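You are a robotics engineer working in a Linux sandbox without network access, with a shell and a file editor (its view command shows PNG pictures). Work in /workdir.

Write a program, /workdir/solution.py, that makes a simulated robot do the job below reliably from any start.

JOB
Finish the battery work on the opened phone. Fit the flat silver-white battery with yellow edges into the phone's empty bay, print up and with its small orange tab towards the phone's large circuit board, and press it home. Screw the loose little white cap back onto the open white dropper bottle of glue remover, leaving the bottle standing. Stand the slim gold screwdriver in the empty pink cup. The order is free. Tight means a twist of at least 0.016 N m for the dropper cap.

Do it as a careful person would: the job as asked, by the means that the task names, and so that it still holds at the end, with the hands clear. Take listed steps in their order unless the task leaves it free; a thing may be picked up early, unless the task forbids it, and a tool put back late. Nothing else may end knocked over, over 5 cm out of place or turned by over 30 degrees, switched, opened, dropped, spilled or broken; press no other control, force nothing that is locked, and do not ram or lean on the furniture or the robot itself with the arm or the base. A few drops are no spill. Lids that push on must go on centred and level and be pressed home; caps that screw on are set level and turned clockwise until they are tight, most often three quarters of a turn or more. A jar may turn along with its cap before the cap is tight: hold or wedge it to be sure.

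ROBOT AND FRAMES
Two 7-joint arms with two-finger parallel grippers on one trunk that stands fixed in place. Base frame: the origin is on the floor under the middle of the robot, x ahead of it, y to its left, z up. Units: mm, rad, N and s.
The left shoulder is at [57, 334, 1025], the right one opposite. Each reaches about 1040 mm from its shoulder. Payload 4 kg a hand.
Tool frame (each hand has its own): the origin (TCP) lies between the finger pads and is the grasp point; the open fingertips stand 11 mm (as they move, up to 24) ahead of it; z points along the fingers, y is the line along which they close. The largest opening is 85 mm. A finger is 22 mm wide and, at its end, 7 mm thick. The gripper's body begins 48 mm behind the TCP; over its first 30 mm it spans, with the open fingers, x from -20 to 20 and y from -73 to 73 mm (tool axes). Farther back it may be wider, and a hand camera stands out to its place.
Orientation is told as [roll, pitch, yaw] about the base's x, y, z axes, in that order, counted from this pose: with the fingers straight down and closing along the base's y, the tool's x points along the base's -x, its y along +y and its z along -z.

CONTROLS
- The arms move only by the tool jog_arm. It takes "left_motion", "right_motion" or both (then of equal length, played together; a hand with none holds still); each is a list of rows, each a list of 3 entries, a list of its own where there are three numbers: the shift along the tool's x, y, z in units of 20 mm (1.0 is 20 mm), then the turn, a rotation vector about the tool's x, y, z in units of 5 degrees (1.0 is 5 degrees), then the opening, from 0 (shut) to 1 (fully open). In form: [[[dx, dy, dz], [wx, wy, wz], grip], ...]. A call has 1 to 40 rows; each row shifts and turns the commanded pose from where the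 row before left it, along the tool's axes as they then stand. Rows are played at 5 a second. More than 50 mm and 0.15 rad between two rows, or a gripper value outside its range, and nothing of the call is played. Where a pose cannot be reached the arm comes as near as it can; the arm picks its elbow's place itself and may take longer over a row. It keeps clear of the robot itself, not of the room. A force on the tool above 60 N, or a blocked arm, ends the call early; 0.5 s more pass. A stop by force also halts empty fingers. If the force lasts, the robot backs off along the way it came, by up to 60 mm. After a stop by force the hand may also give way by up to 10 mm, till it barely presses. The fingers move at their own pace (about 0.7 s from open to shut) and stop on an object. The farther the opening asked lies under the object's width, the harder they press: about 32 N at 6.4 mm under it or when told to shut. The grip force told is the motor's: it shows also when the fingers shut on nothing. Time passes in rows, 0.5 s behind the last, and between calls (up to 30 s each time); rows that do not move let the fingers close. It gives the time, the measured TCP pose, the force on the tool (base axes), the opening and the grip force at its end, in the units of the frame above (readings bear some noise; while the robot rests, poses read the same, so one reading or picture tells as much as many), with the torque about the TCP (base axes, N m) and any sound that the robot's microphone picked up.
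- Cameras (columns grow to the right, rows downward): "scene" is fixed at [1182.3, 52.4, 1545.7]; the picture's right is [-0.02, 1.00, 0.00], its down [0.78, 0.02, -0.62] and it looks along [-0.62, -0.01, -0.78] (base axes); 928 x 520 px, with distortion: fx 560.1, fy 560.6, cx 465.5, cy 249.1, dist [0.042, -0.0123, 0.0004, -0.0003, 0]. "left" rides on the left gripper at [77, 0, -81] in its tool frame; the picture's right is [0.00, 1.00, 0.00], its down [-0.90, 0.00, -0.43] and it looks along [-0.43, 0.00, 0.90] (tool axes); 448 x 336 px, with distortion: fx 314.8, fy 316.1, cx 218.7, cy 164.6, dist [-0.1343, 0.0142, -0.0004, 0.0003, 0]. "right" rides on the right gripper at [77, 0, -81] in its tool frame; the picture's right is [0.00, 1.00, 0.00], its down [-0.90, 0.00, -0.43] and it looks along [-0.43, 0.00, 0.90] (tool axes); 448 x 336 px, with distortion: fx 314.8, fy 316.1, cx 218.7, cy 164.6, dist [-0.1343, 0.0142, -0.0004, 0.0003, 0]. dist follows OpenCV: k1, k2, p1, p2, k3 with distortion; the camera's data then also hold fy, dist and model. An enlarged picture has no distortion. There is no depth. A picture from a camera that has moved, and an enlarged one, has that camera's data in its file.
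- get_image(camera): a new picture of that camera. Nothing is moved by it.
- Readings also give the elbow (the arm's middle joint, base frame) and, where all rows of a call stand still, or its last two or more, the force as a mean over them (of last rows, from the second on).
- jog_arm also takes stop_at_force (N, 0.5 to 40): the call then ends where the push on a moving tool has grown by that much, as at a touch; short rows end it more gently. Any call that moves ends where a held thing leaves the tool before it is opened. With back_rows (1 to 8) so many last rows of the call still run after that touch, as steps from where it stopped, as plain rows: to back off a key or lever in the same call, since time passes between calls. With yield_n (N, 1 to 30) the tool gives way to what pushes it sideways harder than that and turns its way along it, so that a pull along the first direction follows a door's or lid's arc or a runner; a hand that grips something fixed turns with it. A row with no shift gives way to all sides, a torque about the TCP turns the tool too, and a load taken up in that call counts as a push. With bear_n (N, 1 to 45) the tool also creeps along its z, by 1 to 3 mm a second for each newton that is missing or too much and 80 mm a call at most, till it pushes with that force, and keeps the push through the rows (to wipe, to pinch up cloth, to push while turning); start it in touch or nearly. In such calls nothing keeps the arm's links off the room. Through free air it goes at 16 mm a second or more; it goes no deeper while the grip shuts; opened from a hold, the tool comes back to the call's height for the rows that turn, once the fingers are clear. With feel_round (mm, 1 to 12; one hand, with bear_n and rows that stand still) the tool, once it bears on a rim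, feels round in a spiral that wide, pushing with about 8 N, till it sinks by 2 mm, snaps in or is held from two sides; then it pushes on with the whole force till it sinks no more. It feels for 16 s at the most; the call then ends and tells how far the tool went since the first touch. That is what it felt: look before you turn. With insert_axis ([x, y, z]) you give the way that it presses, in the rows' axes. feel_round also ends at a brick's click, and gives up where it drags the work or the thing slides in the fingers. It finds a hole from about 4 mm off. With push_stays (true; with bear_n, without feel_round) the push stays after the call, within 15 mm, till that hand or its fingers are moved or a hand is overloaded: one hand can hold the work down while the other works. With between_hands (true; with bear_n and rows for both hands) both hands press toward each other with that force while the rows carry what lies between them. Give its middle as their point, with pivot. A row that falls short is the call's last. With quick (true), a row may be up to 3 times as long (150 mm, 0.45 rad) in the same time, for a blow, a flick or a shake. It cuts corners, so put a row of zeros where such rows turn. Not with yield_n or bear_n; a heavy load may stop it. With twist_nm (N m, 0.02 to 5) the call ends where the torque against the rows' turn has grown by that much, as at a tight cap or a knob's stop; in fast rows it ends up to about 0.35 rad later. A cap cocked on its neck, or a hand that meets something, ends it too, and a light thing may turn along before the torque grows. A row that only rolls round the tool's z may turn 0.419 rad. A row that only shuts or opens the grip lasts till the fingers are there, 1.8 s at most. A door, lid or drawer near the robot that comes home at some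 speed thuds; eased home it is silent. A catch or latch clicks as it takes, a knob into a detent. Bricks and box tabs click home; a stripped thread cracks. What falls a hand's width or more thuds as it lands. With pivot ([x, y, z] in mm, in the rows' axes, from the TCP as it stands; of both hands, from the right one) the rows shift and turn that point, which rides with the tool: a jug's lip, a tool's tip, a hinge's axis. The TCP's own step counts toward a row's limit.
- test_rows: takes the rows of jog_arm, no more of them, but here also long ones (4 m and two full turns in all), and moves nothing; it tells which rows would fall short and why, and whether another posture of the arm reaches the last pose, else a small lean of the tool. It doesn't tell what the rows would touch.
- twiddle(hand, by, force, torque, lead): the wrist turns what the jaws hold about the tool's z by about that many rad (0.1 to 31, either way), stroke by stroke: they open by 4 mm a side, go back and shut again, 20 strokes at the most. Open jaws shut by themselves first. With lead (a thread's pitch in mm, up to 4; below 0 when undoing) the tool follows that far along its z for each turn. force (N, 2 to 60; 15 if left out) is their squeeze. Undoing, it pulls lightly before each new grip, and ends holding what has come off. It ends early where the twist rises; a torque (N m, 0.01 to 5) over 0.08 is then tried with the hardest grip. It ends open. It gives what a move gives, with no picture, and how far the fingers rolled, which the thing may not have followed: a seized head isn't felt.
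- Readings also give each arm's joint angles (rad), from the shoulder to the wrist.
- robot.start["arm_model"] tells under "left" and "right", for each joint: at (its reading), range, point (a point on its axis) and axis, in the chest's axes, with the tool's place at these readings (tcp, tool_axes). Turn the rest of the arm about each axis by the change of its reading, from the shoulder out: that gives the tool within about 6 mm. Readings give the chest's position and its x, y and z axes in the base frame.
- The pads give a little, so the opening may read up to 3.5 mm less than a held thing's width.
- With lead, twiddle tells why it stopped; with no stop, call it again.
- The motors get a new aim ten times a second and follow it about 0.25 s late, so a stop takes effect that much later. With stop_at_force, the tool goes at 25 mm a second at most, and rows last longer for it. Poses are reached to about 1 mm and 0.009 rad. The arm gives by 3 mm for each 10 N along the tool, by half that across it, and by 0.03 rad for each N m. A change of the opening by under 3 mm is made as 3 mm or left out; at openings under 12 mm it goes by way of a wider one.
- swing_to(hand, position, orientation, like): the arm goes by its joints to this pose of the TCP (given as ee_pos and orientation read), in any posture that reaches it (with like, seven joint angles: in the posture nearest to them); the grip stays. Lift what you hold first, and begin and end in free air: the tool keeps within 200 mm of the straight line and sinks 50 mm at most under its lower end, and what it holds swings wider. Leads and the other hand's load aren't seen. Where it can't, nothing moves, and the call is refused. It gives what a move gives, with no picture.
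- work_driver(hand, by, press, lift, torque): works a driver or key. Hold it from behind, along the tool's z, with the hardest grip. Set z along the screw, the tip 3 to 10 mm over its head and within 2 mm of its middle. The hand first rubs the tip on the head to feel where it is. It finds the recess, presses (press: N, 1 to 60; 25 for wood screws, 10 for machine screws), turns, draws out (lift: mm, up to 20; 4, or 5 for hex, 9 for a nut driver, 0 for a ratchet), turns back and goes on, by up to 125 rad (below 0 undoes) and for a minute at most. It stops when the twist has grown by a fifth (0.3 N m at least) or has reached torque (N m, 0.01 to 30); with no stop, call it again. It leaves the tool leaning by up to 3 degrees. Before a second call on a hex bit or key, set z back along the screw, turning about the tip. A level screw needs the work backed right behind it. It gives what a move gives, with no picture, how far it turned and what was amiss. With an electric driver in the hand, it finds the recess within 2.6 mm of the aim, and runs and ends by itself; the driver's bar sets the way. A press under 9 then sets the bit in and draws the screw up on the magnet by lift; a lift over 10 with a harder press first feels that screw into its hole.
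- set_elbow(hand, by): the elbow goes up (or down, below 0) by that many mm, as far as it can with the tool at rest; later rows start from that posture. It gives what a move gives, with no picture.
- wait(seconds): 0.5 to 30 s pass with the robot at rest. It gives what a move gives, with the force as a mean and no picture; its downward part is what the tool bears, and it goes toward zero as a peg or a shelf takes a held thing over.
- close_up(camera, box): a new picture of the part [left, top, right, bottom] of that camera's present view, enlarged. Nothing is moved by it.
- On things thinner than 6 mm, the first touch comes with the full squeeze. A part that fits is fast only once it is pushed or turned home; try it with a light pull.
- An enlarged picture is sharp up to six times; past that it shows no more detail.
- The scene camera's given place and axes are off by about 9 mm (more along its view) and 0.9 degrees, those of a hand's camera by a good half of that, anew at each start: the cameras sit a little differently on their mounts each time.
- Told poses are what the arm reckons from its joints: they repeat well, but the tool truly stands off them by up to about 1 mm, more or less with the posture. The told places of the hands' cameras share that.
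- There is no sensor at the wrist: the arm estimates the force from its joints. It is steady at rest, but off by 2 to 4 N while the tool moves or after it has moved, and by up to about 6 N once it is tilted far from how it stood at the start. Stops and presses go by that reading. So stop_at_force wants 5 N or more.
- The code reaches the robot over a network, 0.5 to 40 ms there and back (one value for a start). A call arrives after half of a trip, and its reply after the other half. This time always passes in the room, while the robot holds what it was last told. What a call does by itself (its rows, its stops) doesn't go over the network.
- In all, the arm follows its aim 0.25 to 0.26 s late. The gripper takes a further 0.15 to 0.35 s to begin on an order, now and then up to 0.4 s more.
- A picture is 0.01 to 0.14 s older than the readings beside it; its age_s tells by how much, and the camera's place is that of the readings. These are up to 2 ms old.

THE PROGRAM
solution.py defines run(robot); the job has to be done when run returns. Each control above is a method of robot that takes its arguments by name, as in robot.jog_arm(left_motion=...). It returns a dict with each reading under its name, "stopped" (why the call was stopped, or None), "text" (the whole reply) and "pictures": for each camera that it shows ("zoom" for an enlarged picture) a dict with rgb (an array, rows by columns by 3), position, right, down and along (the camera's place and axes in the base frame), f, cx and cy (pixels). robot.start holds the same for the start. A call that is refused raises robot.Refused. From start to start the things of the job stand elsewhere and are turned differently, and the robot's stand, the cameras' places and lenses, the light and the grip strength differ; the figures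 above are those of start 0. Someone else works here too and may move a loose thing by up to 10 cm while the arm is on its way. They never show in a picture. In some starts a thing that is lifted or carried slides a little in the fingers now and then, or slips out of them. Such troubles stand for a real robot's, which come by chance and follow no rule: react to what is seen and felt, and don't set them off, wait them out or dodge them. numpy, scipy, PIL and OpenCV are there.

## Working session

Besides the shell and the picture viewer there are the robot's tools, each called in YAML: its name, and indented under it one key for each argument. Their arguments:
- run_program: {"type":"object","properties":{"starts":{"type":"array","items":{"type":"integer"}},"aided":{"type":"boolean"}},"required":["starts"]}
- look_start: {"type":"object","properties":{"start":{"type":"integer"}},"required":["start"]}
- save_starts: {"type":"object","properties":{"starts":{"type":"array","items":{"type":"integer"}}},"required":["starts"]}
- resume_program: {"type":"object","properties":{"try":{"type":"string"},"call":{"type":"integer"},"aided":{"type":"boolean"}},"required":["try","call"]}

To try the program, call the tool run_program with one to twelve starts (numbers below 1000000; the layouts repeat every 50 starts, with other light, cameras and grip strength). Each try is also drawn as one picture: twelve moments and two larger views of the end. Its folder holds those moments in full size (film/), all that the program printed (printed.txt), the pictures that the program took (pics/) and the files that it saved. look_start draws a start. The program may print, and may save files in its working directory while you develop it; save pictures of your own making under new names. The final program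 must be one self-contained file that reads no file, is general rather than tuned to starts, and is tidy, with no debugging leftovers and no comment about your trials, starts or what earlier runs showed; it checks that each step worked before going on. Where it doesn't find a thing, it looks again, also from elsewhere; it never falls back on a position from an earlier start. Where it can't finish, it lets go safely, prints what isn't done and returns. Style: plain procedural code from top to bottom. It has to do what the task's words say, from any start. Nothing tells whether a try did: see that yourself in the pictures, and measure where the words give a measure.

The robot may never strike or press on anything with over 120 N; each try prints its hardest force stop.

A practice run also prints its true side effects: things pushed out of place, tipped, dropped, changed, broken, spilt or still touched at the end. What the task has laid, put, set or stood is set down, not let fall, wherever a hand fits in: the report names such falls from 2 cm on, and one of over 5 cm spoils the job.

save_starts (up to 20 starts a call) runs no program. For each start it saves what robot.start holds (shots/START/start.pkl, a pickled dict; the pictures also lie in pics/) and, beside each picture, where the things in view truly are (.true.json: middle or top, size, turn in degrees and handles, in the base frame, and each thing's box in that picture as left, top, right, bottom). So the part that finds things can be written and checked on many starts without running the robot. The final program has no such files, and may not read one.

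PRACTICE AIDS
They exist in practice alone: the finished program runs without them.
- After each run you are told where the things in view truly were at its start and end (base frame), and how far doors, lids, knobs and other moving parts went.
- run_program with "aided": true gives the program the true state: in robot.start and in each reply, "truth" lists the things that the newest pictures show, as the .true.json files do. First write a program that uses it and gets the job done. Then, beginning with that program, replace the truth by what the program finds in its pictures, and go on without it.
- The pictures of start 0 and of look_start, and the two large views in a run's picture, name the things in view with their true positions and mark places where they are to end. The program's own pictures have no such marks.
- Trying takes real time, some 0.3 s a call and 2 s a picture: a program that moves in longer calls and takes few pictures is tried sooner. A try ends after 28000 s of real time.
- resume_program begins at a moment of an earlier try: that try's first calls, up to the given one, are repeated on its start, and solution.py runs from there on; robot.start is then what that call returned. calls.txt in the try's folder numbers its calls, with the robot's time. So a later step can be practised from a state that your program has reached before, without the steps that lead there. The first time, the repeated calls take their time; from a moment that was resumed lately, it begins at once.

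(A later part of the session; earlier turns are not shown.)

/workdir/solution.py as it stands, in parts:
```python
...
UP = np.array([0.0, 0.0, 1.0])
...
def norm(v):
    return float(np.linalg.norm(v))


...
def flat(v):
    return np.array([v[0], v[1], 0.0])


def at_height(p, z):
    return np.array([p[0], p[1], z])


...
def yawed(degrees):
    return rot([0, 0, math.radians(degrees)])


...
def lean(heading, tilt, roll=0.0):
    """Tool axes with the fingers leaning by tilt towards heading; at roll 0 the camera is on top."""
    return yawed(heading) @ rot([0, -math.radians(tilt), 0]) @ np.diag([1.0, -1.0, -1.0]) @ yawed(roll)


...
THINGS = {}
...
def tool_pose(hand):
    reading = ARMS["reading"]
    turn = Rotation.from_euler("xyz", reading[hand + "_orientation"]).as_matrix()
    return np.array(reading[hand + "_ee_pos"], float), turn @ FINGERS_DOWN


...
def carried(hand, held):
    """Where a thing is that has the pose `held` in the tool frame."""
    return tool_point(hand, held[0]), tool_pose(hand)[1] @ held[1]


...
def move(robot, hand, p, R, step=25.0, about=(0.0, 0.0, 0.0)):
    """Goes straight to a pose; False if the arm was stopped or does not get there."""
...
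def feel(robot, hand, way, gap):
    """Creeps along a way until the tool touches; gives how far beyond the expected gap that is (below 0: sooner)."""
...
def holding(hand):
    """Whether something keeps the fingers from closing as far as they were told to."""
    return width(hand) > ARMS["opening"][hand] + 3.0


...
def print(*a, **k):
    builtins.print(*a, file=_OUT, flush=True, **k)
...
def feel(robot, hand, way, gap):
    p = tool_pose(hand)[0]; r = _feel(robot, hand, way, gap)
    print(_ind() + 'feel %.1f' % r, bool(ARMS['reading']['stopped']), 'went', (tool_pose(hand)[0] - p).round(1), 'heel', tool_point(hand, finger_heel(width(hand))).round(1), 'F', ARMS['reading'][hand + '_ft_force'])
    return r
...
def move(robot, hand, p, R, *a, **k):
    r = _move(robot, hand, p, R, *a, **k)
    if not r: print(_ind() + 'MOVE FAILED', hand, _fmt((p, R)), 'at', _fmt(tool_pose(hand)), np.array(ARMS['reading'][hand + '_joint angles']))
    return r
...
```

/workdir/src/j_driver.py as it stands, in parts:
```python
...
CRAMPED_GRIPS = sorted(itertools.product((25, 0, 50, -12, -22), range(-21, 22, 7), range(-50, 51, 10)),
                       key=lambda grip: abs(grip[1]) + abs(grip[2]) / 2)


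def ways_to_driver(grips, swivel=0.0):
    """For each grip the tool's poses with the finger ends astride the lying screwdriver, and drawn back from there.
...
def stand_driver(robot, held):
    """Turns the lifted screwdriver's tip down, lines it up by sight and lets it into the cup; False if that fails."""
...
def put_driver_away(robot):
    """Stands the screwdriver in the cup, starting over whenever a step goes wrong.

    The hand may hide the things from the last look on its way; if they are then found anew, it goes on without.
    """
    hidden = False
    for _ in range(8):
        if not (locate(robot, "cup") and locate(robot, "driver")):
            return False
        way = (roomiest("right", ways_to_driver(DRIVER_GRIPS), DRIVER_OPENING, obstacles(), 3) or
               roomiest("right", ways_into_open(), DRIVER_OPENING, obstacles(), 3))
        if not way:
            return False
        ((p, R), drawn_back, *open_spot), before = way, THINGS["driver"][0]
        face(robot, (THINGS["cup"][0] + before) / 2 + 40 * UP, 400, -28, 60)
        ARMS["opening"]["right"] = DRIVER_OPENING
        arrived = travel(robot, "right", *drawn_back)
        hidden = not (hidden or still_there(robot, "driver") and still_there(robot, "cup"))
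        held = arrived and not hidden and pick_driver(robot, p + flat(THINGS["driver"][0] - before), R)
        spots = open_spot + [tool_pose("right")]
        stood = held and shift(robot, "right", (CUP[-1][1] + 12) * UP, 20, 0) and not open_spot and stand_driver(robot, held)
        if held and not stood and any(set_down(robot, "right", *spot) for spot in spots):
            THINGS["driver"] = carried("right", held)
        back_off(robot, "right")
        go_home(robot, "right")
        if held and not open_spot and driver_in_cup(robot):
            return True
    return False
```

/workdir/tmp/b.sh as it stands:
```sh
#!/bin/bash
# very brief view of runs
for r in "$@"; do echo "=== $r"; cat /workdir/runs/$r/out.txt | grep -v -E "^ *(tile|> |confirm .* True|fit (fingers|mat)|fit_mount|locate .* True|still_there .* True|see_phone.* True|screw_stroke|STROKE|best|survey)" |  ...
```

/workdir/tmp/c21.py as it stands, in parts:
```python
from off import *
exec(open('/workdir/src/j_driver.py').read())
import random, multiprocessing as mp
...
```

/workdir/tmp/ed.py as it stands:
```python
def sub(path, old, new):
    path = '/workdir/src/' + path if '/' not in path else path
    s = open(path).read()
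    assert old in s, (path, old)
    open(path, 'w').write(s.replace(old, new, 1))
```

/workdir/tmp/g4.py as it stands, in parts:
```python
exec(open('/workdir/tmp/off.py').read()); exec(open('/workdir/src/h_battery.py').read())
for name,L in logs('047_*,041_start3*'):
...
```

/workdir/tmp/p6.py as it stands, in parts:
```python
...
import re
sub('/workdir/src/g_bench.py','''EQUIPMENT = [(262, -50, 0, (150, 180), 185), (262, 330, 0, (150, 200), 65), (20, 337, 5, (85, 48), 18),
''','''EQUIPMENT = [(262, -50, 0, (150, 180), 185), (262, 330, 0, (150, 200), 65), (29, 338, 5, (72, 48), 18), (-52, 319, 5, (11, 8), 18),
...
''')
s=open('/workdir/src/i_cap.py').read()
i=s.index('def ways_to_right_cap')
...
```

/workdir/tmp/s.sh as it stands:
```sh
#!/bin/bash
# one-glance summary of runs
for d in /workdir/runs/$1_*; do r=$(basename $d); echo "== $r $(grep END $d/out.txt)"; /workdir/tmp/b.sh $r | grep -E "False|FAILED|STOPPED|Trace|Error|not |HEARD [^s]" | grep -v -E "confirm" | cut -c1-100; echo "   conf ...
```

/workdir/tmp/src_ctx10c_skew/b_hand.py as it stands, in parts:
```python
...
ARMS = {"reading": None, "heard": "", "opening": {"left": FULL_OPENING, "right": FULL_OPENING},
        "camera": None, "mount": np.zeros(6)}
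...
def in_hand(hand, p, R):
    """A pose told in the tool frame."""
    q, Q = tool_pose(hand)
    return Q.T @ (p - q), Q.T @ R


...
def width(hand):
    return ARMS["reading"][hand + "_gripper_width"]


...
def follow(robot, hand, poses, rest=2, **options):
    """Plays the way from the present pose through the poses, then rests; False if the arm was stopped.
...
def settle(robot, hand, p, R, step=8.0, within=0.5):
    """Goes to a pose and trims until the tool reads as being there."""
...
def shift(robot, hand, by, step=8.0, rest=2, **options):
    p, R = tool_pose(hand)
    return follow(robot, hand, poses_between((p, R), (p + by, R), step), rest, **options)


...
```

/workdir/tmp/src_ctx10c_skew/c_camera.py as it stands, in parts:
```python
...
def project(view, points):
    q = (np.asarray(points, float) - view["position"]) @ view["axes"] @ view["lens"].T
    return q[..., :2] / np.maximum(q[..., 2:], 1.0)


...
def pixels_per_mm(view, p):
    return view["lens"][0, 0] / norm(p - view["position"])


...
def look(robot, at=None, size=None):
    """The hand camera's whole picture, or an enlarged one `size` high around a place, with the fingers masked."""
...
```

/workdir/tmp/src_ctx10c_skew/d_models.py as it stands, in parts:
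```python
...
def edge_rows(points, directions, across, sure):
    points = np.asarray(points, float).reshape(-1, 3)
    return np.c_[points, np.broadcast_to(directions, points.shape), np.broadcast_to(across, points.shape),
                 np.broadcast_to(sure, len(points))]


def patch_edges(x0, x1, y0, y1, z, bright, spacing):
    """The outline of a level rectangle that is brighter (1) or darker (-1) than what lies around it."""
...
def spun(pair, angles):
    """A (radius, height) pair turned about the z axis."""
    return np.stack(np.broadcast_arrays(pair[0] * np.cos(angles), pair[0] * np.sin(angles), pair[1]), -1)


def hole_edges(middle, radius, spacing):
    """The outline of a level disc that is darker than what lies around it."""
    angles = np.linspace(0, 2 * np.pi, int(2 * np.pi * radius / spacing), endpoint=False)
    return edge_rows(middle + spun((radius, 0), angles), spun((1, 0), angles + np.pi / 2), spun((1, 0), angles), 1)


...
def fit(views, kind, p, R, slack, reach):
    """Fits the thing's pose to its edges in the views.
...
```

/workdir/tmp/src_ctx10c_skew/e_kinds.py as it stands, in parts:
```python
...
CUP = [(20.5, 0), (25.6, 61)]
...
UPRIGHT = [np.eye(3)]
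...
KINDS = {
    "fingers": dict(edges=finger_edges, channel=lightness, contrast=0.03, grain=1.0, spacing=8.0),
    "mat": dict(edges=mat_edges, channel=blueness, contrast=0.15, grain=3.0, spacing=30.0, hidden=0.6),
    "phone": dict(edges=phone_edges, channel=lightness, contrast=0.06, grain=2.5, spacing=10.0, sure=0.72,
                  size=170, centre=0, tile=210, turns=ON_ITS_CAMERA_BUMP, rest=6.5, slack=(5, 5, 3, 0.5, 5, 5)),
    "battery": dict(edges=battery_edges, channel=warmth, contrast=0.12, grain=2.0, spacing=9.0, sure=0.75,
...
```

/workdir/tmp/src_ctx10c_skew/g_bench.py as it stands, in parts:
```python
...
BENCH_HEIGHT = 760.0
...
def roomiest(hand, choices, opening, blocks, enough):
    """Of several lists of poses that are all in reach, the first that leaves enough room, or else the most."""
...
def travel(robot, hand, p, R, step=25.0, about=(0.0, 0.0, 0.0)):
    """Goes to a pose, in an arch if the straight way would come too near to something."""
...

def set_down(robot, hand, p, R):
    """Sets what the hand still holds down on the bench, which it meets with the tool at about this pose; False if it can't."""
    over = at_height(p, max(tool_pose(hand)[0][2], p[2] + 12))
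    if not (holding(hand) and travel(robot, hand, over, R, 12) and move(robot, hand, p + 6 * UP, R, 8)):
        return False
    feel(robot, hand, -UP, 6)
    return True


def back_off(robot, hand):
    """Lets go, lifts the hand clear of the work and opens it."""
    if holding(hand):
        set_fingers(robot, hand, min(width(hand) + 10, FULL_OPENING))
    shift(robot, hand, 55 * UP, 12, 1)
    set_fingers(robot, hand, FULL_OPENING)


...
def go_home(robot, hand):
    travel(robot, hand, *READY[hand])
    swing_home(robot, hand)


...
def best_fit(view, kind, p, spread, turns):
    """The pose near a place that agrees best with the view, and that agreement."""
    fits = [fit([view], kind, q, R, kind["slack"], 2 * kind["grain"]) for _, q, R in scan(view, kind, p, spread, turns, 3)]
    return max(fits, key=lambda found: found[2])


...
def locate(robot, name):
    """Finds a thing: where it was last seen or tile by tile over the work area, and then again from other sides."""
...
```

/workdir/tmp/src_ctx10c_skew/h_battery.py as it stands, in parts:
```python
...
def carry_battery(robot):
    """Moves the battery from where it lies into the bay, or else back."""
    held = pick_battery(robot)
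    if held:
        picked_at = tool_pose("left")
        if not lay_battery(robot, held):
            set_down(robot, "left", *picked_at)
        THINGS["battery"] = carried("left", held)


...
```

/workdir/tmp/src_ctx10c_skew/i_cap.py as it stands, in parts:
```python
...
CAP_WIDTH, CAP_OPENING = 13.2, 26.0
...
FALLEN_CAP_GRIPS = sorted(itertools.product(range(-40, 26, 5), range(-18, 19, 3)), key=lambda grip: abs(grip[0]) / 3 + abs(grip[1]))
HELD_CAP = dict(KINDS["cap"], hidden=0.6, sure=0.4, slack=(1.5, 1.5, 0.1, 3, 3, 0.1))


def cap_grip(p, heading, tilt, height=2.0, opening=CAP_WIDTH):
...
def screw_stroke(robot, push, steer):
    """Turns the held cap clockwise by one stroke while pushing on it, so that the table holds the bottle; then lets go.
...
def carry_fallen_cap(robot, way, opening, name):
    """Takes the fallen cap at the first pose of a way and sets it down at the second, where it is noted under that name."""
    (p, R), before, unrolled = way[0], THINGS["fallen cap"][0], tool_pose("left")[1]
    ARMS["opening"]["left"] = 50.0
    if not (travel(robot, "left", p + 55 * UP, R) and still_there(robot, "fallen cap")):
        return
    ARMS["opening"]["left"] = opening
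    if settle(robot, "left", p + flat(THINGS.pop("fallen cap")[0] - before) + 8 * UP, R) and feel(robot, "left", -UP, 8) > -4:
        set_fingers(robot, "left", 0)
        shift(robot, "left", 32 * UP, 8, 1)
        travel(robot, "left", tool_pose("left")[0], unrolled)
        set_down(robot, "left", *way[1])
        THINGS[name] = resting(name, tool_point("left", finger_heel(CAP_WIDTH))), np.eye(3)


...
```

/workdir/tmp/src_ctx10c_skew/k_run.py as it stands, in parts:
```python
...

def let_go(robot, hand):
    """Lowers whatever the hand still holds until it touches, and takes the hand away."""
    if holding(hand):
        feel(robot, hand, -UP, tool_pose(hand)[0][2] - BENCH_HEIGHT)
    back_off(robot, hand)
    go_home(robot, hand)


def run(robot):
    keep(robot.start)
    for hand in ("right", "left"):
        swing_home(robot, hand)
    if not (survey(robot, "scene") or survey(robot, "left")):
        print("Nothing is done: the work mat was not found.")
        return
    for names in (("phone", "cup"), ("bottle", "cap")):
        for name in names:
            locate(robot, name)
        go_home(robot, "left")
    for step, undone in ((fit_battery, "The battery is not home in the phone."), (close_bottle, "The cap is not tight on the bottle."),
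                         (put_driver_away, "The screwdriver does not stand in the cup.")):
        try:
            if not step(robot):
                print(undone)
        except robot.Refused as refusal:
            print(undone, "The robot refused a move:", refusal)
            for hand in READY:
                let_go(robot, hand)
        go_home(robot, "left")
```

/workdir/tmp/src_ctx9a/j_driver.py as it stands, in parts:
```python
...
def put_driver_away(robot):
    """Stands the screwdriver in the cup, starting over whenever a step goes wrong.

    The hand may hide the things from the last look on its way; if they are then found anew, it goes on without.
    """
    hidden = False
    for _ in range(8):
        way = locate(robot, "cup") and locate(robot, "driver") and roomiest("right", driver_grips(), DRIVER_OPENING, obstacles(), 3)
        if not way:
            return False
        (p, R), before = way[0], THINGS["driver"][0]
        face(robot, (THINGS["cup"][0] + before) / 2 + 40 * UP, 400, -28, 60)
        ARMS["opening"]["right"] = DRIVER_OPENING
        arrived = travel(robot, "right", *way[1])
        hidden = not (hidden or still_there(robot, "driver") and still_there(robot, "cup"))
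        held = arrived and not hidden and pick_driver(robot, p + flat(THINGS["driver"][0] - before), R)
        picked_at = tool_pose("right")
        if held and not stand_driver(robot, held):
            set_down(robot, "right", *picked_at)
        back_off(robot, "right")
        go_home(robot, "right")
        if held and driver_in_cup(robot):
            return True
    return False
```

```bash
cd /workdir && tmp/s.sh 055
```

```text
== 055_start66 END 465.5 calls 276 pics 64 real 798
   confirms failed:  heights: 38.38 38.43  snap: 1  phone [799.0, -86.0, 772.0] -98.0 4 battery [792.0, -86.0, 773.0] -98.0 4 
== 055_start67 END 459.2 calls 286 pics 64 real 818
   confirms failed:  heights: 38.45 38.44  snap: 1  phone [849.0, -87.0, 772.0] -99.0 4 battery [842.0, -86.0, 773.0] -98.0 4 
== 055_start69 END 465.3 calls 286 pics 69 real 782
   confirms failed:  1 bottle  heights: 38.48 38.46  snap: 1  phone [849.0, -36.0, 772.0] -98.0 4 battery [842.0, -35.0, 773.0] -98.0 4 
== 055_start71 END 481.5 calls 307 pics 68 real 819
 STOPPED: stopped in row 5 (left hand): the held thing left the tool; the commanded pose is now the 
 MOVE FAILED left ([758.9 84.6 807.87] E[-179.1 -36.4 -1.1]) at ([759.1 85. 807. ] E[-179.3 -36.4 -1
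 lay_battery -> False t 99.9
 set_down -> False t 99.9
   confirms failed:  heights: 38.35 38.45  snap: 1  phone [801.0, -38.0, 772.0] -99.0 4 battery [794.0, -37.0, 773.0] -99.0 4 
== 055_start72 END 457.0 calls 283 pics 64 real 777
   confirms failed:  heights: 38.36 38.37  snap: 1  phone [900.0, -37.0, 772.0] -99.0 4 battery [893.0, -36.0, 773.0] -99.0 4 
== 055_start74 END 502.1 calls 308 pics 68 real 904
 STOPPED: stopped in row 4 (left hand): the held thing left the tool; the commanded pose is now the 
 MOVE FAILED left ([836.43 -35.16 806.08] E[179.9 -35.9 -9.1]) at ([819.6 46.6 805.1] E[179.8 -32.9 
 travel left -> False t 99.6
 lay_battery -> False t 99.6
 set_down -> False t 99.6
   confirms failed:  heights: 38.50 38.47  snap: 1  phone [849.0, -36.0, 772.0] -98.0 4 battery [842.0, -35.0, 773.0] -99.0 4 
== 055_start75 END 474.3 calls 295 pics 68 real 843
   confirms failed:  1 bottle  heights: 38.47 38.63  snap: 1  phone [848.0, -87.0, 772.0] -98.0 4 battery [841.0, -86.0, 773.0] -99.0 4 
== 055_start77 END 515.5 calls 317 pics 68 real 870
 STOPPED: stopped in row 5 (left hand): the held thing left the tool; the commanded pose is now the 
 MOVE FAILED left ([810.2 85.4 804.45] E[-179.7 -34.3 -0.3]) at ([810.4 85.4 805. ] E[-179.8 -34.3 -
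 lay_battery -> False t 98.9
 set_down -> False t 98.9
   confirms failed:  heights: 38.58 38.64  snap: 1  phone [851.0, -34.0, 772.0] -98.0 4 battery [844.0, -33.0, 773.0] -96.0 4 
```

View /workdir/runs/055_start77/film.png

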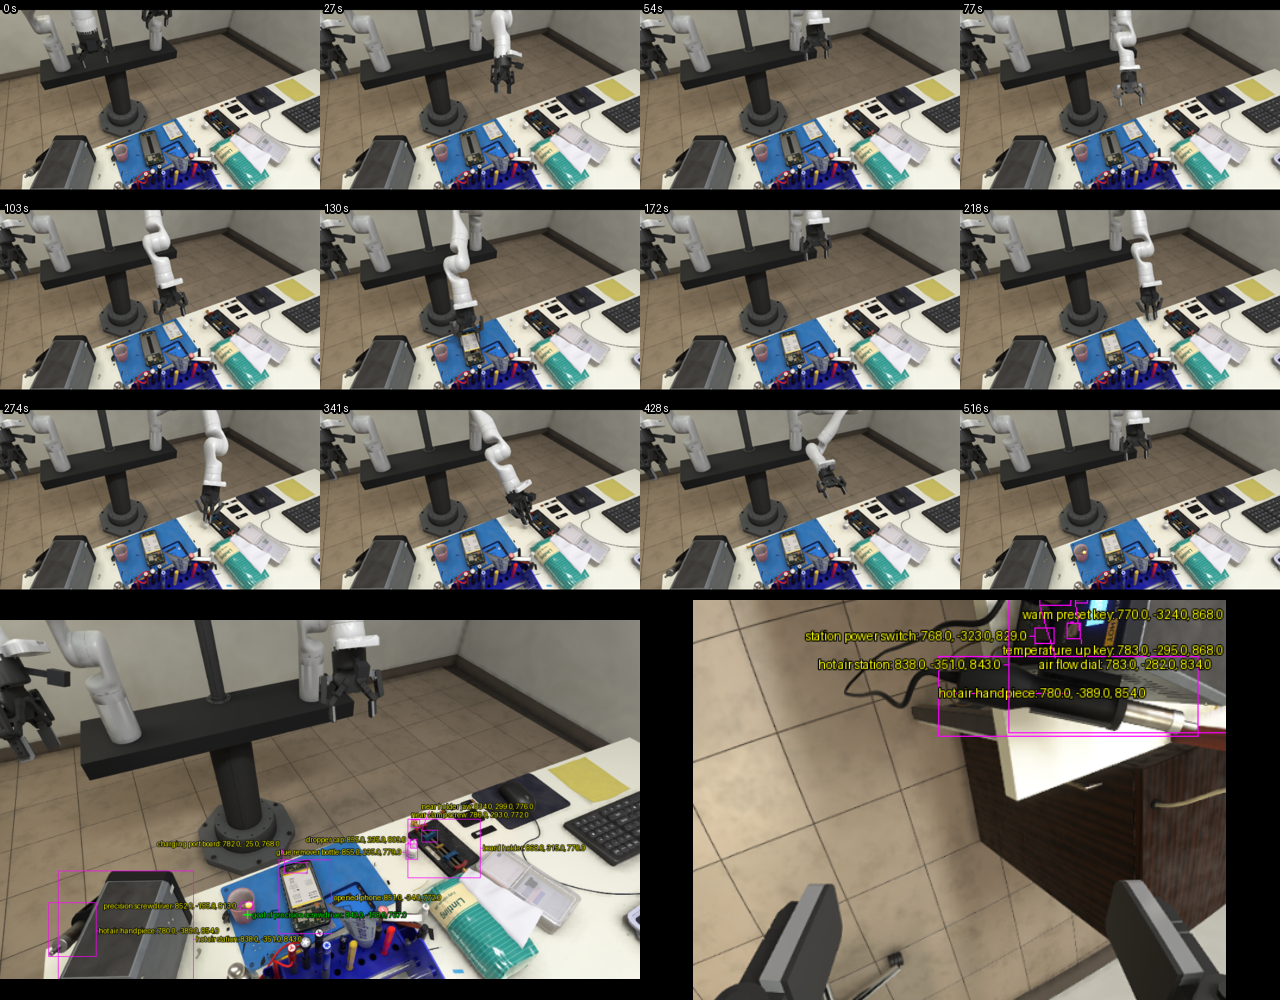

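```bash
cd /workdir && W=150 tmp/b.sh 055_start77 | sed -n 1,60p; grep -n -E "best (battery|board)" runs/055_start77/out.txt | tail -8
```

```text
=== 055_start77
T cap [790, 200, 770] -90 0 t 2.8
 fit finger 7 ([-1.44 -2.28 -2.37] E[0. -0.2 0.6] 0.90) #6
 seat_offset -> (123.08 8.75) t 81.3
 approach True [0.52 0.96 0.24 1.23 0.1 0.39 -0.53] took 2.2
 feel -0.4 True went [-0.1 0.1 -6.6] heel [811. 85.5 761.9] F [1.1, -0.9, 2.4]
 width 62.7 tool ([810.2 85.4 783.9] E[-179.7 -34.3 -0.3]) low 762.4 N 29.3 [-0.1, -0.1, 1.2]
 pick_battery -> ([-10.46 0 14.87] E[180. -36. 0.]) t 97.7
 STOPPED: stopped in row 5 (left hand): the held thing left the tool; the commanded pose is now the measured o 98.9
 MOVE FAILED left ([810.2 85.4 804.45] E[-179.7 -34.3 -0.3]) at ([810.4 85.4 805. ] E[-179.8 -34.3 -0.3]) [0.51 1.05 0.24 1.12 0.1 0.44 -0.52]
 lay_battery -> False t 98.9
 set_down -> False t 98.9
 carry_battery -> None t 98.9
 seat_offset -> (122.85 8.70) t 109.8
 approach True [0.43 0.95 0.05 1.22 0.44 0.42 -0.76] took 2.1
 feel -0.6 True went [-0.5 -0.9 -6.4] heel [810.3 84.3 762. ] F [-0.1, -1.6, 1.8]
 width 62.7 tool ([809.1 84.8 783.9] E[-179.8 -34. -0.6]) low 762.4 N 29.2 [0.1, -0.3, 0]
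 pick_battery -> ([-10.29 0. 15.25] E[180. -36. 0.]) t 124.9
 T battery [818, 85, 786] -90 0 t 124.9
 T battery [843, -36, 787] -98 6 t 126.5
 fit board 1 ([838.26 -34.25 767.96] E[0. -3.5 -9.4] 0.79) #31
 T battery [843, -36, 782] -99 6 t 129.6
 T battery [843, -36, 777] -99 6 t 135.6
 feel 2.1 True went [-0.5 0.1 -5.6] heel [836.7 -34.1 773.4] F [-2.1, 0.7, 2.3]
 T battery [844, -34, 774] -98 4 t 144.6
 lay_battery -> True t 146.5
 carry_battery -> None t 146.5
 seat_offset -> (1.61 1.39) t 157.2
 seat_offset -> (0.28 1.41) t 157.2
 approach True [0.67 1.07 0.27 0.97 0.17 0.5 -0.59] took 18.2
 feel -1 True went [0.1 -1.2 -6. ] heel [838. -33.5 774.9] F [1.2, -0.3, 0.5]
 HEARD snap 187.9
 press_battery -> None t 187.9
 T phone [851, -34, 772] -98 4 t 187.9
 seat_offset -> (0.27 1.60) t 198.2
 seat_offset -> (0.55 1.58) t 198.2
fit_battery -> True t 198.2
 approach True [0.17 0.8 0. 1.7 0.18 -0.05 -0.17] took 2.0
 feel -1.3 True went [0.6 0.7 -2.7] heel [789.3 200.4 759.2] F [-0.9, -2.3, 1.5]
 width 13.2 tool ([781.6 201.3 786.9] E[179.8 -40.2 -9.6]) low 761.1 N 29.5 [-1.2, -2.2, 1.2]
 pick_cap -> ([-11.71 0 26.32] 40.00 -1.30) t 227.2
 T cap [790, 199, 780] -89 0 t 227.2
 T cap [819, 221, 816] -62 1 t 228.3
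 T cap [855, 235, 816] -57 3 t 230.1
 T cap [856, 234, 811] -56 3 t 236.9
 feel -0.1 True went [0.3 -0.3 -5.3] heel [855. 235. 801.5] F [-3.3, 0.3, 2.9]
 set_cap_on -> True t 240.1
 carry_cap -> True t 240.1
 T cap [854, 232, 811] -106 1 t 250.5
 T cap [856, 234, 810] -157 1 t 252.8
 screw_cap -> True t 356.6
 fit cap 1 ([855.82 236.61 796.55] E[0.1 0 0 ] 0.77) #53
 cap_height -> 38.58 t 363.6
 approach True [0.79 1.15 1.15 1.3 -1.06 0.62 0.04] took 3.7
 screw_cap -> True t 417.9
 fit cap 1 ([855.94 234.92 796.62] E[-0.1 0. 0 ] 0.75) #57
 cap_height -> 38.64 t 427.7
 tighten_cap -> True t 427.7
close_bottle -> True t 427.7
 feel -1 True went [1.3 1. -9.9] heel [774.1 -215.7 761.2] F [-1.2, -1.2, 1.8]
95:      best battery ([836.42 -34.04 773.24] E[ 0.7 -4.1 -7.8] 0.95) #33
98:    best board ([837.52 -32.06 767.04] E[-0.  -3.2 -9.2] 0.86) #34
99:    best battery ([835.43 -32.23 772.4 ] E[ 2.  -4.  -7.8] 0.93) #34
105:      best battery ([836.82 -32.46 773.81] E[ 0.9 -4.  -7.8] 0.94) #35
112:      best battery ([836.9  -32.29 771.87] E[ 1.  -4.  -6.6] 0.95) #36
113:      best battery ([836.15 -33.85 772.9 ] E[ 1.2 -3.8 -6.7] 0.95) #37
116:    best board ([838.44 -32.3  767.63] E[ 0.2 -3.2 -8.2] 0.86) #38
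117:    best battery ([836.12 -32.64 772.66] E[ 3.7 -3.7 -6.7] 0.93) #38
```

```bash
cd /workdir && cp -r src tmp/src_ctx11a && python - <<'E'
import sys; sys.path.insert(0,'tmp')
from ed import sub
sub('src/g_bench.py','''def set_down(robot, hand, p, R):
    """Sets what the hand still holds down on the bench, which it meets with the tool at about this pose; False if it can't."""
    over = at_height(p, max(tool_pose(hand)[0][2], p[2] + 12))
    if not (holding(hand) and travel(robot, hand, over, R, 12) and move(robot, hand, p + 6 * UP, R, 8)):
        return False
    feel(robot, hand, -UP, 6)
    return True
''','''def set_down(robot, hand, *poses):
    """Lowers what the hand still holds until it touches: at the first of these poses that it gets to, or else where it is."""
    for p, R in poses:
        over = at_height(p, max(tool_pose(hand)[0][2], p[2] + 12))
        if holding(hand) and travel(robot, hand, over, R, 12) and move(robot, hand, p + 6 * UP, R, 8):
            feel(robot, hand, -UP, 6)
            return
    if holding(hand):
        feel(robot, hand, -UP, tool_pose(hand)[0][2] - BENCH_HEIGHT)
''')
sub('src/h_battery.py','set_down(robot, "left", *picked_at)','set_down(robot, "left", picked_at)')
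sub('src/i_cap.py','set_down(robot, "left", *picked_at)','set_down(robot, "left", picked_at)')
sub('src/i_cap.py','set_down(robot, "left", *way[1])','set_down(robot, "left", way[1])')
sub('src/j_driver.py','''        spots = open_spot + [tool_pose("right")]
''','''        picked_at = tool_pose("right")
''')
sub('src/j_driver.py','''        if held and not stood and any(set_down(robot, "right", *spot) for spot in spots):
            THINGS["driver"] = carried("right", held)
''','''        if held and not stood and holding("right"):
            set_down(robot, "right", *open_spot, picked_at)
            THINGS["driver"] = carried("right", held)
''')
sub('src/k_run.py','''def let_go(robot, hand):
    """Lowers whatever the hand still holds until it touches, and takes the hand away."""
    if holding(hand):
        feel(robot, hand, -UP, tool_pose(hand)[0][2] - BENCH_HEIGHT)
    back_off(robot, hand)
    go_home(robot, hand)


''','')
sub('src/k_run.py','''                let_go(robot, hand)
''','''                set_down(robot, hand)
                back_off(robot, hand)
                go_home(robot, hand)
''')
E
cat src/[a-k]_*.py > solution.py; python -m pyflakes solution.py; awk '{ if (length($0)>130) print FILENAME": "FNR": "length($0) }' src/*.py; echo; awk '{ if (length($0)>120) n++ } END {print n}' solution.py
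python - <<'E'
import ast,re
s=open('/workdir/solution.py').read(); t=ast.parse(s)
names=[]
for n in t.body:
    if isinstance(n,ast.FunctionDef): names.append(n.name)
    elif isinstance(n,ast.Assign):
        for x in ast.walk(n.targets[0]):
            if isinstance(x,ast.Name): names.append(x.id)
print([n for n in names if len(re.findall(r'\b'+n+r'\b',s))<2])
print(len(s.splitlines()))
E
```

```text
src/b_hand.py: 28: 132
src/c_camera.py: 75: 132
src/d_models.py: 77: 133
src/e_kinds.py: 12: 135
src/e_kinds.py: 21: 132
src/e_kinds.py: 32: 132
src/e_kinds.py: 33: 132
src/f_mount.py: 53: 131
src/g_bench.py: 8: 132
src/g_bench.py: 13: 131
src/h_battery.py: 138: 135
src/i_cap.py: 9: 132
src/i_cap.py: 35: 136
src/i_cap.py: 46: 137
src/i_cap.py: 110: 131
src/j_driver.py: 61: 134
src/j_driver.py: 70: 132
src/k_run.py: 16: 135

51
[]
1480
python3.13: No module named pyflakes
```

```bash
cd /workdir && cp -r src tmp/src_ctx11b && awk '{ if (length($0)>120) print FILENAME":"FNR":"$0 }' src/*.py | sed 's#src/##'; python -m black --version; python -m pycodestyle --version; python -m pylint --version; python -m ruff --version
```

```text
b_hand.py:28:            (end - 57, 20, half / 2, half + 31), (-62, 20, 0, max(61, half + 31)), (-95, 20, 0, 45 + 0.6 * half), (-220, 32, 0, 45)]
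c_camera.py:10:    return {"rgb": cv2.undistort(rgb, lens, dist), "free": cv2.undistort(np.ones(rgb.shape[:2], np.float32), lens, dist),
c_camera.py:75:        pixel = cv2.projectPoints(np.maximum(ray, [-1, -1, 0.7])[None], np.zeros(3), np.zeros(3), camera["lens"], camera["dist"])[0]
d_models.py:77:                rows.append(edge_rows(spun((radius, height), angles), spun(run / length, angles), -spun(normal, angles), not shaded))
d_models.py:138:            score += cv2.warpPerspective(fields, warp, score.shape, flags=cv2.INTER_NEAREST | cv2.WARP_INVERSE_MAP) @ weights
d_models.py:150:    """Looks across each of the thing's edges for the step in the image; gives the points, their pixels and ways across."""
d_models.py:181:        return np.concatenate([((project(view, points @ turn.T + place) - pixels) * across).sum(1) / pixels_per_mm(view, p)
e_kinds.py:5:# their foot, or from the middle of its skirt for the fallen cap; the screwdriver's runs from its middle towards the tip.
e_kinds.py:12:DRIVER_HANDLE = [(6.0, -53), (5.4, -50), (4.0, -47.5), (4.8, -44), (4.8, -19), (4.0, -8), (4.8, 10), (4.7, 20), (3.7, 29), (1.7, 36.5)]
e_kinds.py:21:        edge_rows(along + [11, side * 44.3, 0], UP, [0, side, 0], 1), edge_rows(along + [11, side * 49.6, 0], UP, [0, -side, 0], 1),
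e_kinds.py:22:        edge_rows(side * across + [11, 0, -26.2], [0, 1, 0], UP, 1), edge_rows(side * across + [11, 0, 8.5], [0, 1, 0], UP, 0))])
e_kinds.py:31:    return np.vstack([patch_edges(-64.4, -50.5, -24, 24, 1.2, -1, spacing), patch_edges(52.9, 73.3, -25.2, -6.3, 2.8, 1, spacing),
e_kinds.py:32:                      patch_edges(54.2, 78.6, -3.4, 6.6, 3.3, 1, spacing), patch_edges(61.2, 69.2, -2.6, 4.3, 3.3, -1, spacing / 2),
e_kinds.py:33:                      patch_edges(79.2, 87, -19.5, -11.6, 2.8, -1, spacing / 2), hole_edges((82.3, 21.7, 3.3), 2.9, spacing / 2.2)])
e_kinds.py:41:    return np.vstack([patch_edges(39.0, 41.5, -30.5, 30.5, 0, 1, spacing), patch_edges(-41.5, -38.5, -30.5, 30.5, 0, 1, spacing),
e_kinds.py:88:# one picture. At rest a thing has one of its turns and its origin is `rest` over the bench, give or take slack (see fit).
e_kinds.py:102:    "closed bottle": dict(edges=closed_bottle_edges, channel=lightness, contrast=0.015, grain=1.0, spacing=3.0, sure=0.45,
f_mount.py:8:    usable = [cv2.erode(in_sight(view, uv).astype(np.uint8), np.ones((25, 25), np.uint8)) for view, uv in zip(views, pixels)]
f_mount.py:18:            match = cv2.matchTemplate(plans[i][y - edge:y + edge + 1, x - edge:x + edge + 1], template, cv2.TM_CCOEFF_NORMED)
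f_mount.py:53:        return np.einsum("knij,knj->kni", across, sights) / np.linalg.norm(sights, axis=-1, keepdims=True) * views[0]["lens"][0, 0]
g_bench.py:8:READY = {"left": (np.array([600.0, 200.0, 1000.0]), lean(-10, 25)), "right": (np.array([560.0, -400.0, 1060.0]), lean(10, 25, -70))}
g_bench.py:13:EQUIPMENT = [(262, -50, 0, (150, 180), 185), (262, 330, 0, (150, 200), 65), (29, 338, 5, (72, 48), 18), (-52, 319, 5, (11, 8), 18),
g_bench.py:33:    return [(p, heading_of(R[:, 0]), half_sizes, radius, p[2] + height) for half_sizes, radius, height in BULK.get(name, [])]
g_bench.py:77:    """Lowers what the hand still holds until it touches: at the first of these poses that it gets to, or else where it is."""
g_bench.py:111:    """Takes the empty left hand to a pose; afresh from its ready pose if a joint would have too little left to roll there."""
g_bench.py:124:        for p in (at - farther * camera["axes"][:, 2] - camera["position"] for farther in distance + np.arange(0, 300, 10)):
g_bench.py:148:    _, labels, stats, _ = cv2.connectedComponentsWithStats(cv2.morphologyEx(mask, cv2.MORPH_CLOSE, np.ones((9, 9), np.uint8)))
g_bench.py:156:    """Finds the mat, at first roughly with that camera, and how the hand camera sits on its mount; False if that fails."""
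g_bench.py:163:    ARMS["camera"], ARMS["mount"] = dict(view, position=R.T @ (view["position"] - p), axes=R.T @ view["axes"]), np.zeros(6)
g_bench.py:184:    fits = [fit([view], kind, q, R, kind["slack"], 2 * kind["grain"]) for _, q, R in scan(view, kind, p, spread, turns, 3)]
h_battery.py:86:    *battery, battery_score = best_fit(view, dict(KINDS["battery"], hidden=0.6, slack=(3, 1, 0.3, 0.3, 0.5, 0.7)), p, 8, [R])
h_battery.py:129:        if not follow(robot, "left", [], 10, bear_n=force, insert_axis=way.tolist(), push_stays=True) or "snap" in ARMS["heard"]:
h_battery.py:138:                (any(see_phone(robot, THINGS[name][0]) for name in ("phone", "battery") if name in THINGS) or locate(robot, "phone"))):
i_cap.py:9:FALLEN_CAP_GRIPS = sorted(itertools.product(range(-40, 26, 5), range(-18, 19, 3)), key=lambda grip: abs(grip[0]) / 3 + abs(grip[1]))
i_cap.py:35:    choices = [[cap_grip(p, outward("left", p) + aside, tilt)] for tilt in screwing_tilts() for aside in (0, 15, -15, 30, -30, 45, -45)]
i_cap.py:46:    if not (move(robot, "left", *cap_grip(p, heading, tilt, 45)) and settle(robot, "left", *cap_grip(p, heading, tilt, 4, CAP_OPENING))):
i_cap.py:53:    return (in_hand("left", foot, np.eye(3))[0] * [1, 0, 1], tilt, bench_lower) if abs(width("left") - CAP_WIDTH) < 2.5 else None
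i_cap.py:63:    if not (shift(robot, "left", 10 * UP, 6, 1) and travel(robot, "left", behind - R @ foot, R, 15) and holding("left")):
i_cap.py:96:    """Grips the cap anew for each stroke and keeps the bottle from wandering; False if the cap isn't there to be gripped."""
i_cap.py:110:        THINGS["bottle"] = at_height(screw_stroke(robot, push, np.clip(home - THINGS["bottle"][0], -1.5, 1.5)), home[2]), np.eye(3)
i_cap.py:119:        p, R, bottle_score = best_fit(view, dict(KINDS["bottle"], edges=shoulder_edges), THINGS["bottle"][0], 8, UPRIGHT)
i_cap.py:185:    """The tool's poses astride the fallen cap, however it lies, and with it laid on a free spot, spout towards the arm."""
i_cap.py:197:    """Takes the fallen cap at the first pose of a way and sets it down at the second, where it is noted under that name."""
i_cap.py:203:    if settle(robot, "left", p + flat(THINGS.pop("fallen cap")[0] - before) + 8 * UP, R) and feel(robot, "left", -UP, 8) > -4:
j_driver.py:27:        yield [(p - behind * R[:, 2] - turn @ [-along / 3, 0, finger_end(10) - 4 + back], turn @ yawed(roll)) for back in (0, 70)]
j_driver.py:33:    grips = [grip for grip in CRAMPED_GRIPS if roomiest("right", ways_to_driver([grip]), DRIVER_OPENING, obstacles(), 3)]
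j_driver.py:61:        yield [(cup + (CUP[-1][1] + 16) * UP - over @ tip, over), (cup + (CUP_FLOOR + short) * UP + 27 * flat(R @ axis) - R @ tip, R)]
j_driver.py:70:    *seen, score = fit([look(robot, p, 130)], dict(KINDS["driver"], edges=held_driver_edges), p, R, (5, 0.4, 5, 0.3, 10, 0.1), 10.0)
j_driver.py:82:    leans = [yawed(heading) @ rot([0, math.radians(180 + slope), 0]) for heading in range(0, 360, 10) for slope in (20, 30)]
j_driver.py:113:        stood = held and shift(robot, "right", (CUP[-1][1] + 12) * UP, 20, 0) and not open_spot and stand_driver(robot, held)
k_run.py:16:    for step, undone in ((fit_battery, "The battery is not home in the phone."), (close_bottle, "The cap is not tight on the bottle."),
python3.13: No module named black
python3.13: No module named pycodestyle
python3.13: No module named pylint
python3.13: No module named ruff
```

```bash
cd /workdir && cat > tmp/wrap.py <<'E'
import sys; sys.path.insert(0,'tmp')
from ed import sub
S=lambda f,a,b: sub('src/'+f,a,b)
def B(f, before, after, indent):
    """break between two pieces of text that are joined by one space"""
    S(f, before+' '+after, before+'\n'+' '*indent+after)
B('b_hand.py','max(61, half + 31)),','(-95, 20, 0',12)
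B('c_camera.py','cv2.undistort(rgb, lens, dist),','"free"',12)
B('c_camera.py','np.zeros(3), np.zeros(3),','camera["lens"]',34)
B('d_models.py','spun(run / length, angles),','-spun(normal, angles)',38)
B('d_models.py','warp, score.shape,','flags=',41)
S('d_models.py','"""Looks across each of the thing\'s edges for the step in the image; gives the points, their pixels and ways across."""','"""Looks across each edge of the thing for a step in the image; gives the points, their pixels and ways across."""')
S('d_models.py','''        return np.concatenate([((project(view, points @ turn.T + place) - pixels) * across).sum(1) / pixels_per_mm(view, p)
                               for view, (points, pixels, across) in zip(views, found)])''','''        return np.concatenate([
            ((project(view, points @ turn.T + place) - pixels) * across).sum(1) / pixels_per_mm(view, p)
            for view, (points, pixels, across) in zip(views, found)])''')
S('e_kinds.py',"# their foot, or from the middle of its skirt for the fallen cap; the screwdriver's runs from its middle towards the tip.","# their foot, or from the middle of its skirt for the fallen cap; the screwdriver's runs from its middle to the tip.")
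B('e_kinds.py','(4.0, -8), (4.8, 10),','(4.7, 20)',17)
B('e_kinds.py','UP, [0, side, 0], 1),','edge_rows(',8)
B('e_kinds.py','[0, 1, 0], UP, 1),','edge_rows(',8)
B('e_kinds.py','1.2, -1, spacing),','patch_edges(',22)
B('e_kinds.py','3.3, 1, spacing),','patch_edges(',22)
B('e_kinds.py','2.8, -1, spacing / 2),','hole_edges(',22)
S('e_kinds.py','''30.5, 0, 1, spacing), patch_edges(-41.5''','''30.5, 0, 1, spacing),
                      patch_edges(-41.5''')
S('e_kinds.py',"# one picture. At rest a thing has one of its turns and its origin is `rest` over the bench, give or take slack (see fit).","# one picture. At rest a thing has one of its turns, its origin `rest` over the bench, give or take slack (see fit).")
S('e_kinds.py','''spacing=3.0, sure=0.45,
                          size=70, centre=30, tile=105, turns=UPRIGHT, rest=0.0, slack=(3, 3, 0.05, 0.1, 0.1, 0.1)),''','''spacing=3.0,
                          sure=0.45, size=70, centre=30, tile=105, turns=UPRIGHT, rest=0.0,
                          slack=(3, 3, 0.05, 0.1, 0.1, 0.1)),''')
B('f_mount.py','np.ones((25, 25), np.uint8))','for view, uv',14)
B('f_mount.py','x - edge:x + edge + 1], template,','cv2.TM_',38)
S('f_mount.py','''        return np.einsum("knij,knj->kni", across, sights) / np.linalg.norm(sights, axis=-1, keepdims=True) * views[0]["lens"][0, 0]''','''        return (np.einsum("knij,knj->kni", across, sights) / np.linalg.norm(sights, axis=-1, keepdims=True) *
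                views[0]["lens"][0, 0])''')
B('g_bench.py','lean(-10, 25)),','"right"',9)
S('g_bench.py','''(72, 48), 18), (-52, 319, 5, (11, 8), 18),
             (-14, -332, -116, (77, 86), 165), (-84, -362, -110, (100, 25), 177), (-77''','''(72, 48), 18),
             (-52, 319, 5, (11, 8), 18), (-14, -332, -116, (77, 86), 165), (-84, -362, -110, (100, 25), 177),
             (-77''')
B('g_bench.py','radius, p[2] + height)','for half_sizes',12)
S('g_bench.py','at the first of these poses that it gets to, or else where it is.','at the first pose that it gets to, or else where it is.')
S('g_bench.py','afresh from its ready pose if a joint would have too little left to roll there.','afresh from its ready pose if a joint has too little left to roll there.')
B('g_bench.py','- camera["position"]','for farther in',18)
S('g_bench.py','connectedComponentsWithStats(cv2.morph','connectedComponentsWithStats(\n        cv2.morph')
S('g_bench.py','Finds the mat, at first roughly with that camera, and how the hand camera sits on its mount; False if that fails.','Finds the mat, at first roughly with that camera, and how the hand camera sits on its mount; False on failure.')
S('g_bench.py','''    ARMS["camera"], ARMS["mount"] = dict(view, position=R.T @ (view["position"] - p), axes=R.T @ view["axes"]), np.zeros(6)''','''    ARMS["camera"] = dict(view, position=R.T @ (view["position"] - p), axes=R.T @ view["axes"])
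    ARMS["mount"] = np.zeros(6)''')
B('g_bench.py','2 * kind["grain"])','for _, q, R',12)
S('h_battery.py','''    *battery, battery_score = best_fit(view, dict(KINDS["battery"], hidden=0.6, slack=(3, 1, 0.3, 0.3, 0.5, 0.7)), p, 8, [R])''','''    *battery, battery_score = best_fit(view, HELD_BATTERY, p, 8, [R])''')
S('h_battery.py','''spacing=8.0)

''','''spacing=8.0)
HELD_BATTERY = dict(KINDS["battery"], hidden=0.6, slack=(3, 1, 0.3, 0.3, 0.5, 0.7))

''')
S('h_battery.py','''        if not follow(robot, "left", [], 10, bear_n=force, insert_axis=way.tolist(), push_stays=True) or "snap" in ARMS["heard"]:''','''        pressed = follow(robot, "left", [], 10, bear_n=force, insert_axis=way.tolist(), push_stays=True)
        if not pressed or "snap" in ARMS["heard"]:''')
B('h_battery.py','if name in THINGS) or','locate(robot, "phone")',17)
B('i_cap.py','range(-18, 19, 3)),','key=',26)
B('i_cap.py','+ aside, tilt)]','for tilt in screwing',15)
B('i_cap.py','tilt, 45)) and','settle(',12)
S('i_cap.py','''    return (in_hand("left", foot, np.eye(3))[0] * [1, 0, 1], tilt, bench_lower) if abs(width("left") - CAP_WIDTH) < 2.5 else None''','''    place, _ = in_hand("left", foot, np.eye(3))
    return (place * [1, 0, 1], tilt, bench_lower) if abs(width("left") - CAP_WIDTH) < 2.5 else None''')
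B('i_cap.py','behind - R @ foot, R, 15) and','holding(',12)
S('i_cap.py',"False if the cap isn't there to be gripped.","False if the cap can't be gripped.")
S('i_cap.py','''        THINGS["bottle"] = at_height(screw_stroke(robot, push, np.clip(home - THINGS["bottle"][0], -1.5, 1.5)), home[2]), np.eye(3)''','''        ended_at = screw_stroke(robot, push, np.clip(home - THINGS["bottle"][0], -1.5, 1.5))
        THINGS["bottle"] = at_height(ended_at, home[2]), np.eye(3)''')
S('i_cap.py','best_fit(view, dict(KINDS["bottle"], edges=shoulder_edges), THINGS','best_fit(view, BOTTLE_BODY, THINGS')
S('i_cap.py','''slack=(1.5, 1.5, 0.1, 3, 3, 0.1))
''','''slack=(1.5, 1.5, 0.1, 3, 3, 0.1))
BOTTLE_BODY = dict(KINDS["bottle"], edges=shoulder_edges)
''')
S('i_cap.py',"The tool's poses astride the fallen cap, however it lies, and with it laid on a free spot, spout towards the arm.","The tool's poses astride the fallen cap, however it lies, and with it on a free spot, spout towards the arm.")
S('i_cap.py',"Takes the fallen cap at the first pose of a way and sets it down at the second, where it is noted under that name.","Takes the fallen cap at the first pose of a way, sets it down at the second and notes it there by that name.")
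S('i_cap.py','''    if settle(robot, "left", p + flat(THINGS.pop("fallen cap")[0] - before) + 8 * UP, R) and feel(robot, "left", -UP, 8) > -4:''','''    moved = flat(THINGS.pop("fallen cap")[0] - before)
    if settle(robot, "left", p + moved + 8 * UP, R) and feel(robot, "left", -UP, 8) > -4:''')
B('j_driver.py','turn @ yawed(roll))','for back',15)
B('j_driver.py','for grip in CRAMPED_GRIPS','if roomiest(',13)
B('j_driver.py','- over @ tip, over),','(cup +',15)
S('j_driver.py','''    *seen, score = fit([look(robot, p, 130)], dict(KINDS["driver"], edges=held_driver_edges), p, R, (5, 0.4, 5, 0.3, 10, 0.1), 10.0)''','''    *seen, score = fit([look(robot, p, 130)], HELD_DRIVER, p, R, (5, 0.4, 5, 0.3, 10, 0.1), 10.0)''')
S('j_driver.py','''abs(grip[2]) / 2)

''','''abs(grip[2]) / 2)
HELD_DRIVER = dict(KINDS["driver"], edges=held_driver_edges)

''')
B('j_driver.py','180 + slope), 0])','for heading',13)
S('j_driver.py','''        stood = held and shift(robot, "right", (CUP[-1][1] + 12) * UP, 20, 0) and not open_spot and stand_driver(robot, held)''','''        lifted = held and shift(robot, "right", (CUP[-1][1] + 12) * UP, 20, 0)
        stood = lifted and not open_spot and stand_driver(robot, held)''')
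S('k_run.py','''in the phone."), (close_bottle''','''in the phone."),
                         (close_bottle''')
E
python tmp/wrap.py && awk '{ if (length($0)>120) print FILENAME":"FNR":"$0 }' src/*.py
cat > tmp/lint.py <<'E'
import ast,re,sys,symtable,builtins
s=open(sys.argv[1]).read(); t=ast.parse(s)
top=symtable.symtable(s,'x','exec')
G={x.get_name() for x in top.get_symbols() if x.is_assigned() or x.is_imported() or x.is_namespace()}
def walk(tb):
    for x in tb.get_symbols():
        n=x.get_name()
        if x.is_global() and x.is_referenced() and n not in G and not hasattr(builtins,n): print('undefined',tb.get_name(),n)
    for c in tb.get_children(): walk(c)
walk(top)
for f in t.body:
    if isinstance(f,ast.FunctionDef):
        loads={n.id for n in ast.walk(f) if isinstance(n,ast.Name) and isinstance(n.ctx,ast.Load)}
        stores={n.id for n in ast.walk(f) if isinstance(n,ast.Name) and isinstance(n.ctx,ast.Store)}
        args={a.arg for a in f.args.args}
        u=(stores|(set() if f.name.endswith('_edges') else args))-loads-{'_'}
        if u: print('unused',f.name,u)
        sh=(stores|args)&G
        if sh: print('shadows',f.name,sh)
print([n for n in G if len(re.findall(r'\b'+n+r'\b',s))<2], len(s.splitlines()))
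E
cat src/[a-k]_*.py > solution.py; python tmp/lint.py solution.py
python - <<'E'
import ast,glob,difflib
def u(d):
    t=ast.parse(''.join(open(f).read() for f in sorted(glob.glob(d+'/[a-k]_*.py'))))
    for n in ast.walk(t):
        if isinstance(n,(ast.FunctionDef,ast.Module)) and ast.get_docstring(n): n.body=n.body[1:]
    return ast.unparse(t).splitlines()
print('\n'.join(l for l in difflib.unified_diff(u('/workdir/tmp/src_ctx11b'),u('/workdir/src'),n=0,lineterm='') if not l.startswith('@')))
E
```

```text
shadows rot {'rotvec'}
shadows lean {'heading'}
shadows gap_to {'heading'}
shadows tool_pose {'turn'}
shadows poses_between {'turn'}
shadows turned_edges {'run'}
shadows fit {'turn'}
shadows obstacles {'heading'}
shadows survey {'heading'}
shadows battery_grip {'turn'}
shadows cap_grip {'heading'}
shadows pick_cap {'heading'}
shadows ways_to_right_cap {'turn'}
shadows ways_to_driver {'turn'}
shadows ways_into_open {'heading'}
shadows pick_driver {'turn'}
shadows driver_in_cup {'heading'}
[] 1522
--- 
+++ 
-    ARMS['camera'], ARMS['mount'] = (dict(view, position=R.T @ (view['position'] - p), axes=R.T @ view['axes']), np.zeros(6))
+    ARMS['camera'] = dict(view, position=R.T @ (view['position'] - p), axes=R.T @ view['axes'])
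+    ARMS['mount'] = np.zeros(6)
+HELD_BATTERY = dict(KINDS['battery'], hidden=0.6, slack=(3, 1, 0.3, 0.3, 0.5, 0.7))
-    *battery, battery_score = best_fit(view, dict(KINDS['battery'], hidden=0.6, slack=(3, 1, 0.3, 0.3, 0.5, 0.7)), p, 8, [R])
+    *battery, battery_score = best_fit(view, HELD_BATTERY, p, 8, [R])
-        if not follow(robot, 'left', [], 10, bear_n=force, insert_axis=way.tolist(), push_stays=True) or 'snap' in ARMS['heard']:
+        pressed = follow(robot, 'left', [], 10, bear_n=force, insert_axis=way.tolist(), push_stays=True)
+        if not pressed or 'snap' in ARMS['heard']:
+BOTTLE_BODY = dict(KINDS['bottle'], edges=shoulder_edges)
-    return (in_hand('left', foot, np.eye(3))[0] * [1, 0, 1], tilt, bench_lower) if abs(width('left') - CAP_WIDTH) < 2.5 else None
+    place, _ = in_hand('left', foot, np.eye(3))
+    return (place * [1, 0, 1], tilt, bench_lower) if abs(width('left') - CAP_WIDTH) < 2.5 else None
-        THINGS['bottle'] = (at_height(screw_stroke(robot, push, np.clip(home - THINGS['bottle'][0], -1.5, 1.5)), home[2]), np.eye(3))
+        ended_at = screw_stroke(robot, push, np.clip(home - THINGS['bottle'][0], -1.5, 1.5))
+        THINGS['bottle'] = (at_height(ended_at, home[2]), np.eye(3))
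-        p, R, bottle_score = best_fit(view, dict(KINDS['bottle'], edges=shoulder_edges), THINGS['bottle'][0], 8, UPRIGHT)
+        p, R, bottle_score = best_fit(view, BOTTLE_BODY, THINGS['bottle'][0], 8, UPRIGHT)
-    if settle(robot, 'left', p + flat(THINGS.pop('fallen cap')[0] - before) + 8 * UP, R) and feel(robot, 'left', -UP, 8) > -4:
+    moved = flat(THINGS.pop('fallen cap')[0] - before)
+    if settle(robot, 'left', p + moved + 8 * UP, R) and feel(robot, 'left', -UP, 8) > -4:
+HELD_DRIVER = dict(KINDS['driver'], edges=held_driver_edges)
-    *seen, score = fit([look(robot, p, 130)], dict(KINDS['driver'], edges=held_driver_edges), p, R, (5, 0.4, 5, 0.3, 10, 0.1), 10.0)
+    *seen, score = fit([look(robot, p, 130)], HELD_DRIVER, p, R, (5, 0.4, 5, 0.3, 10, 0.1), 10.0)
-        stood = held and shift(robot, 'right', (CUP[-1][1] + 12) * UP, 20, 0) and (not open_spot) and stand_driver(robot, held)
+        lifted = held and shift(robot, 'right', (CUP[-1][1] + 12) * UP, 20, 0)
+        stood = lifted and (not open_spot) and stand_driver(robot, held)
```

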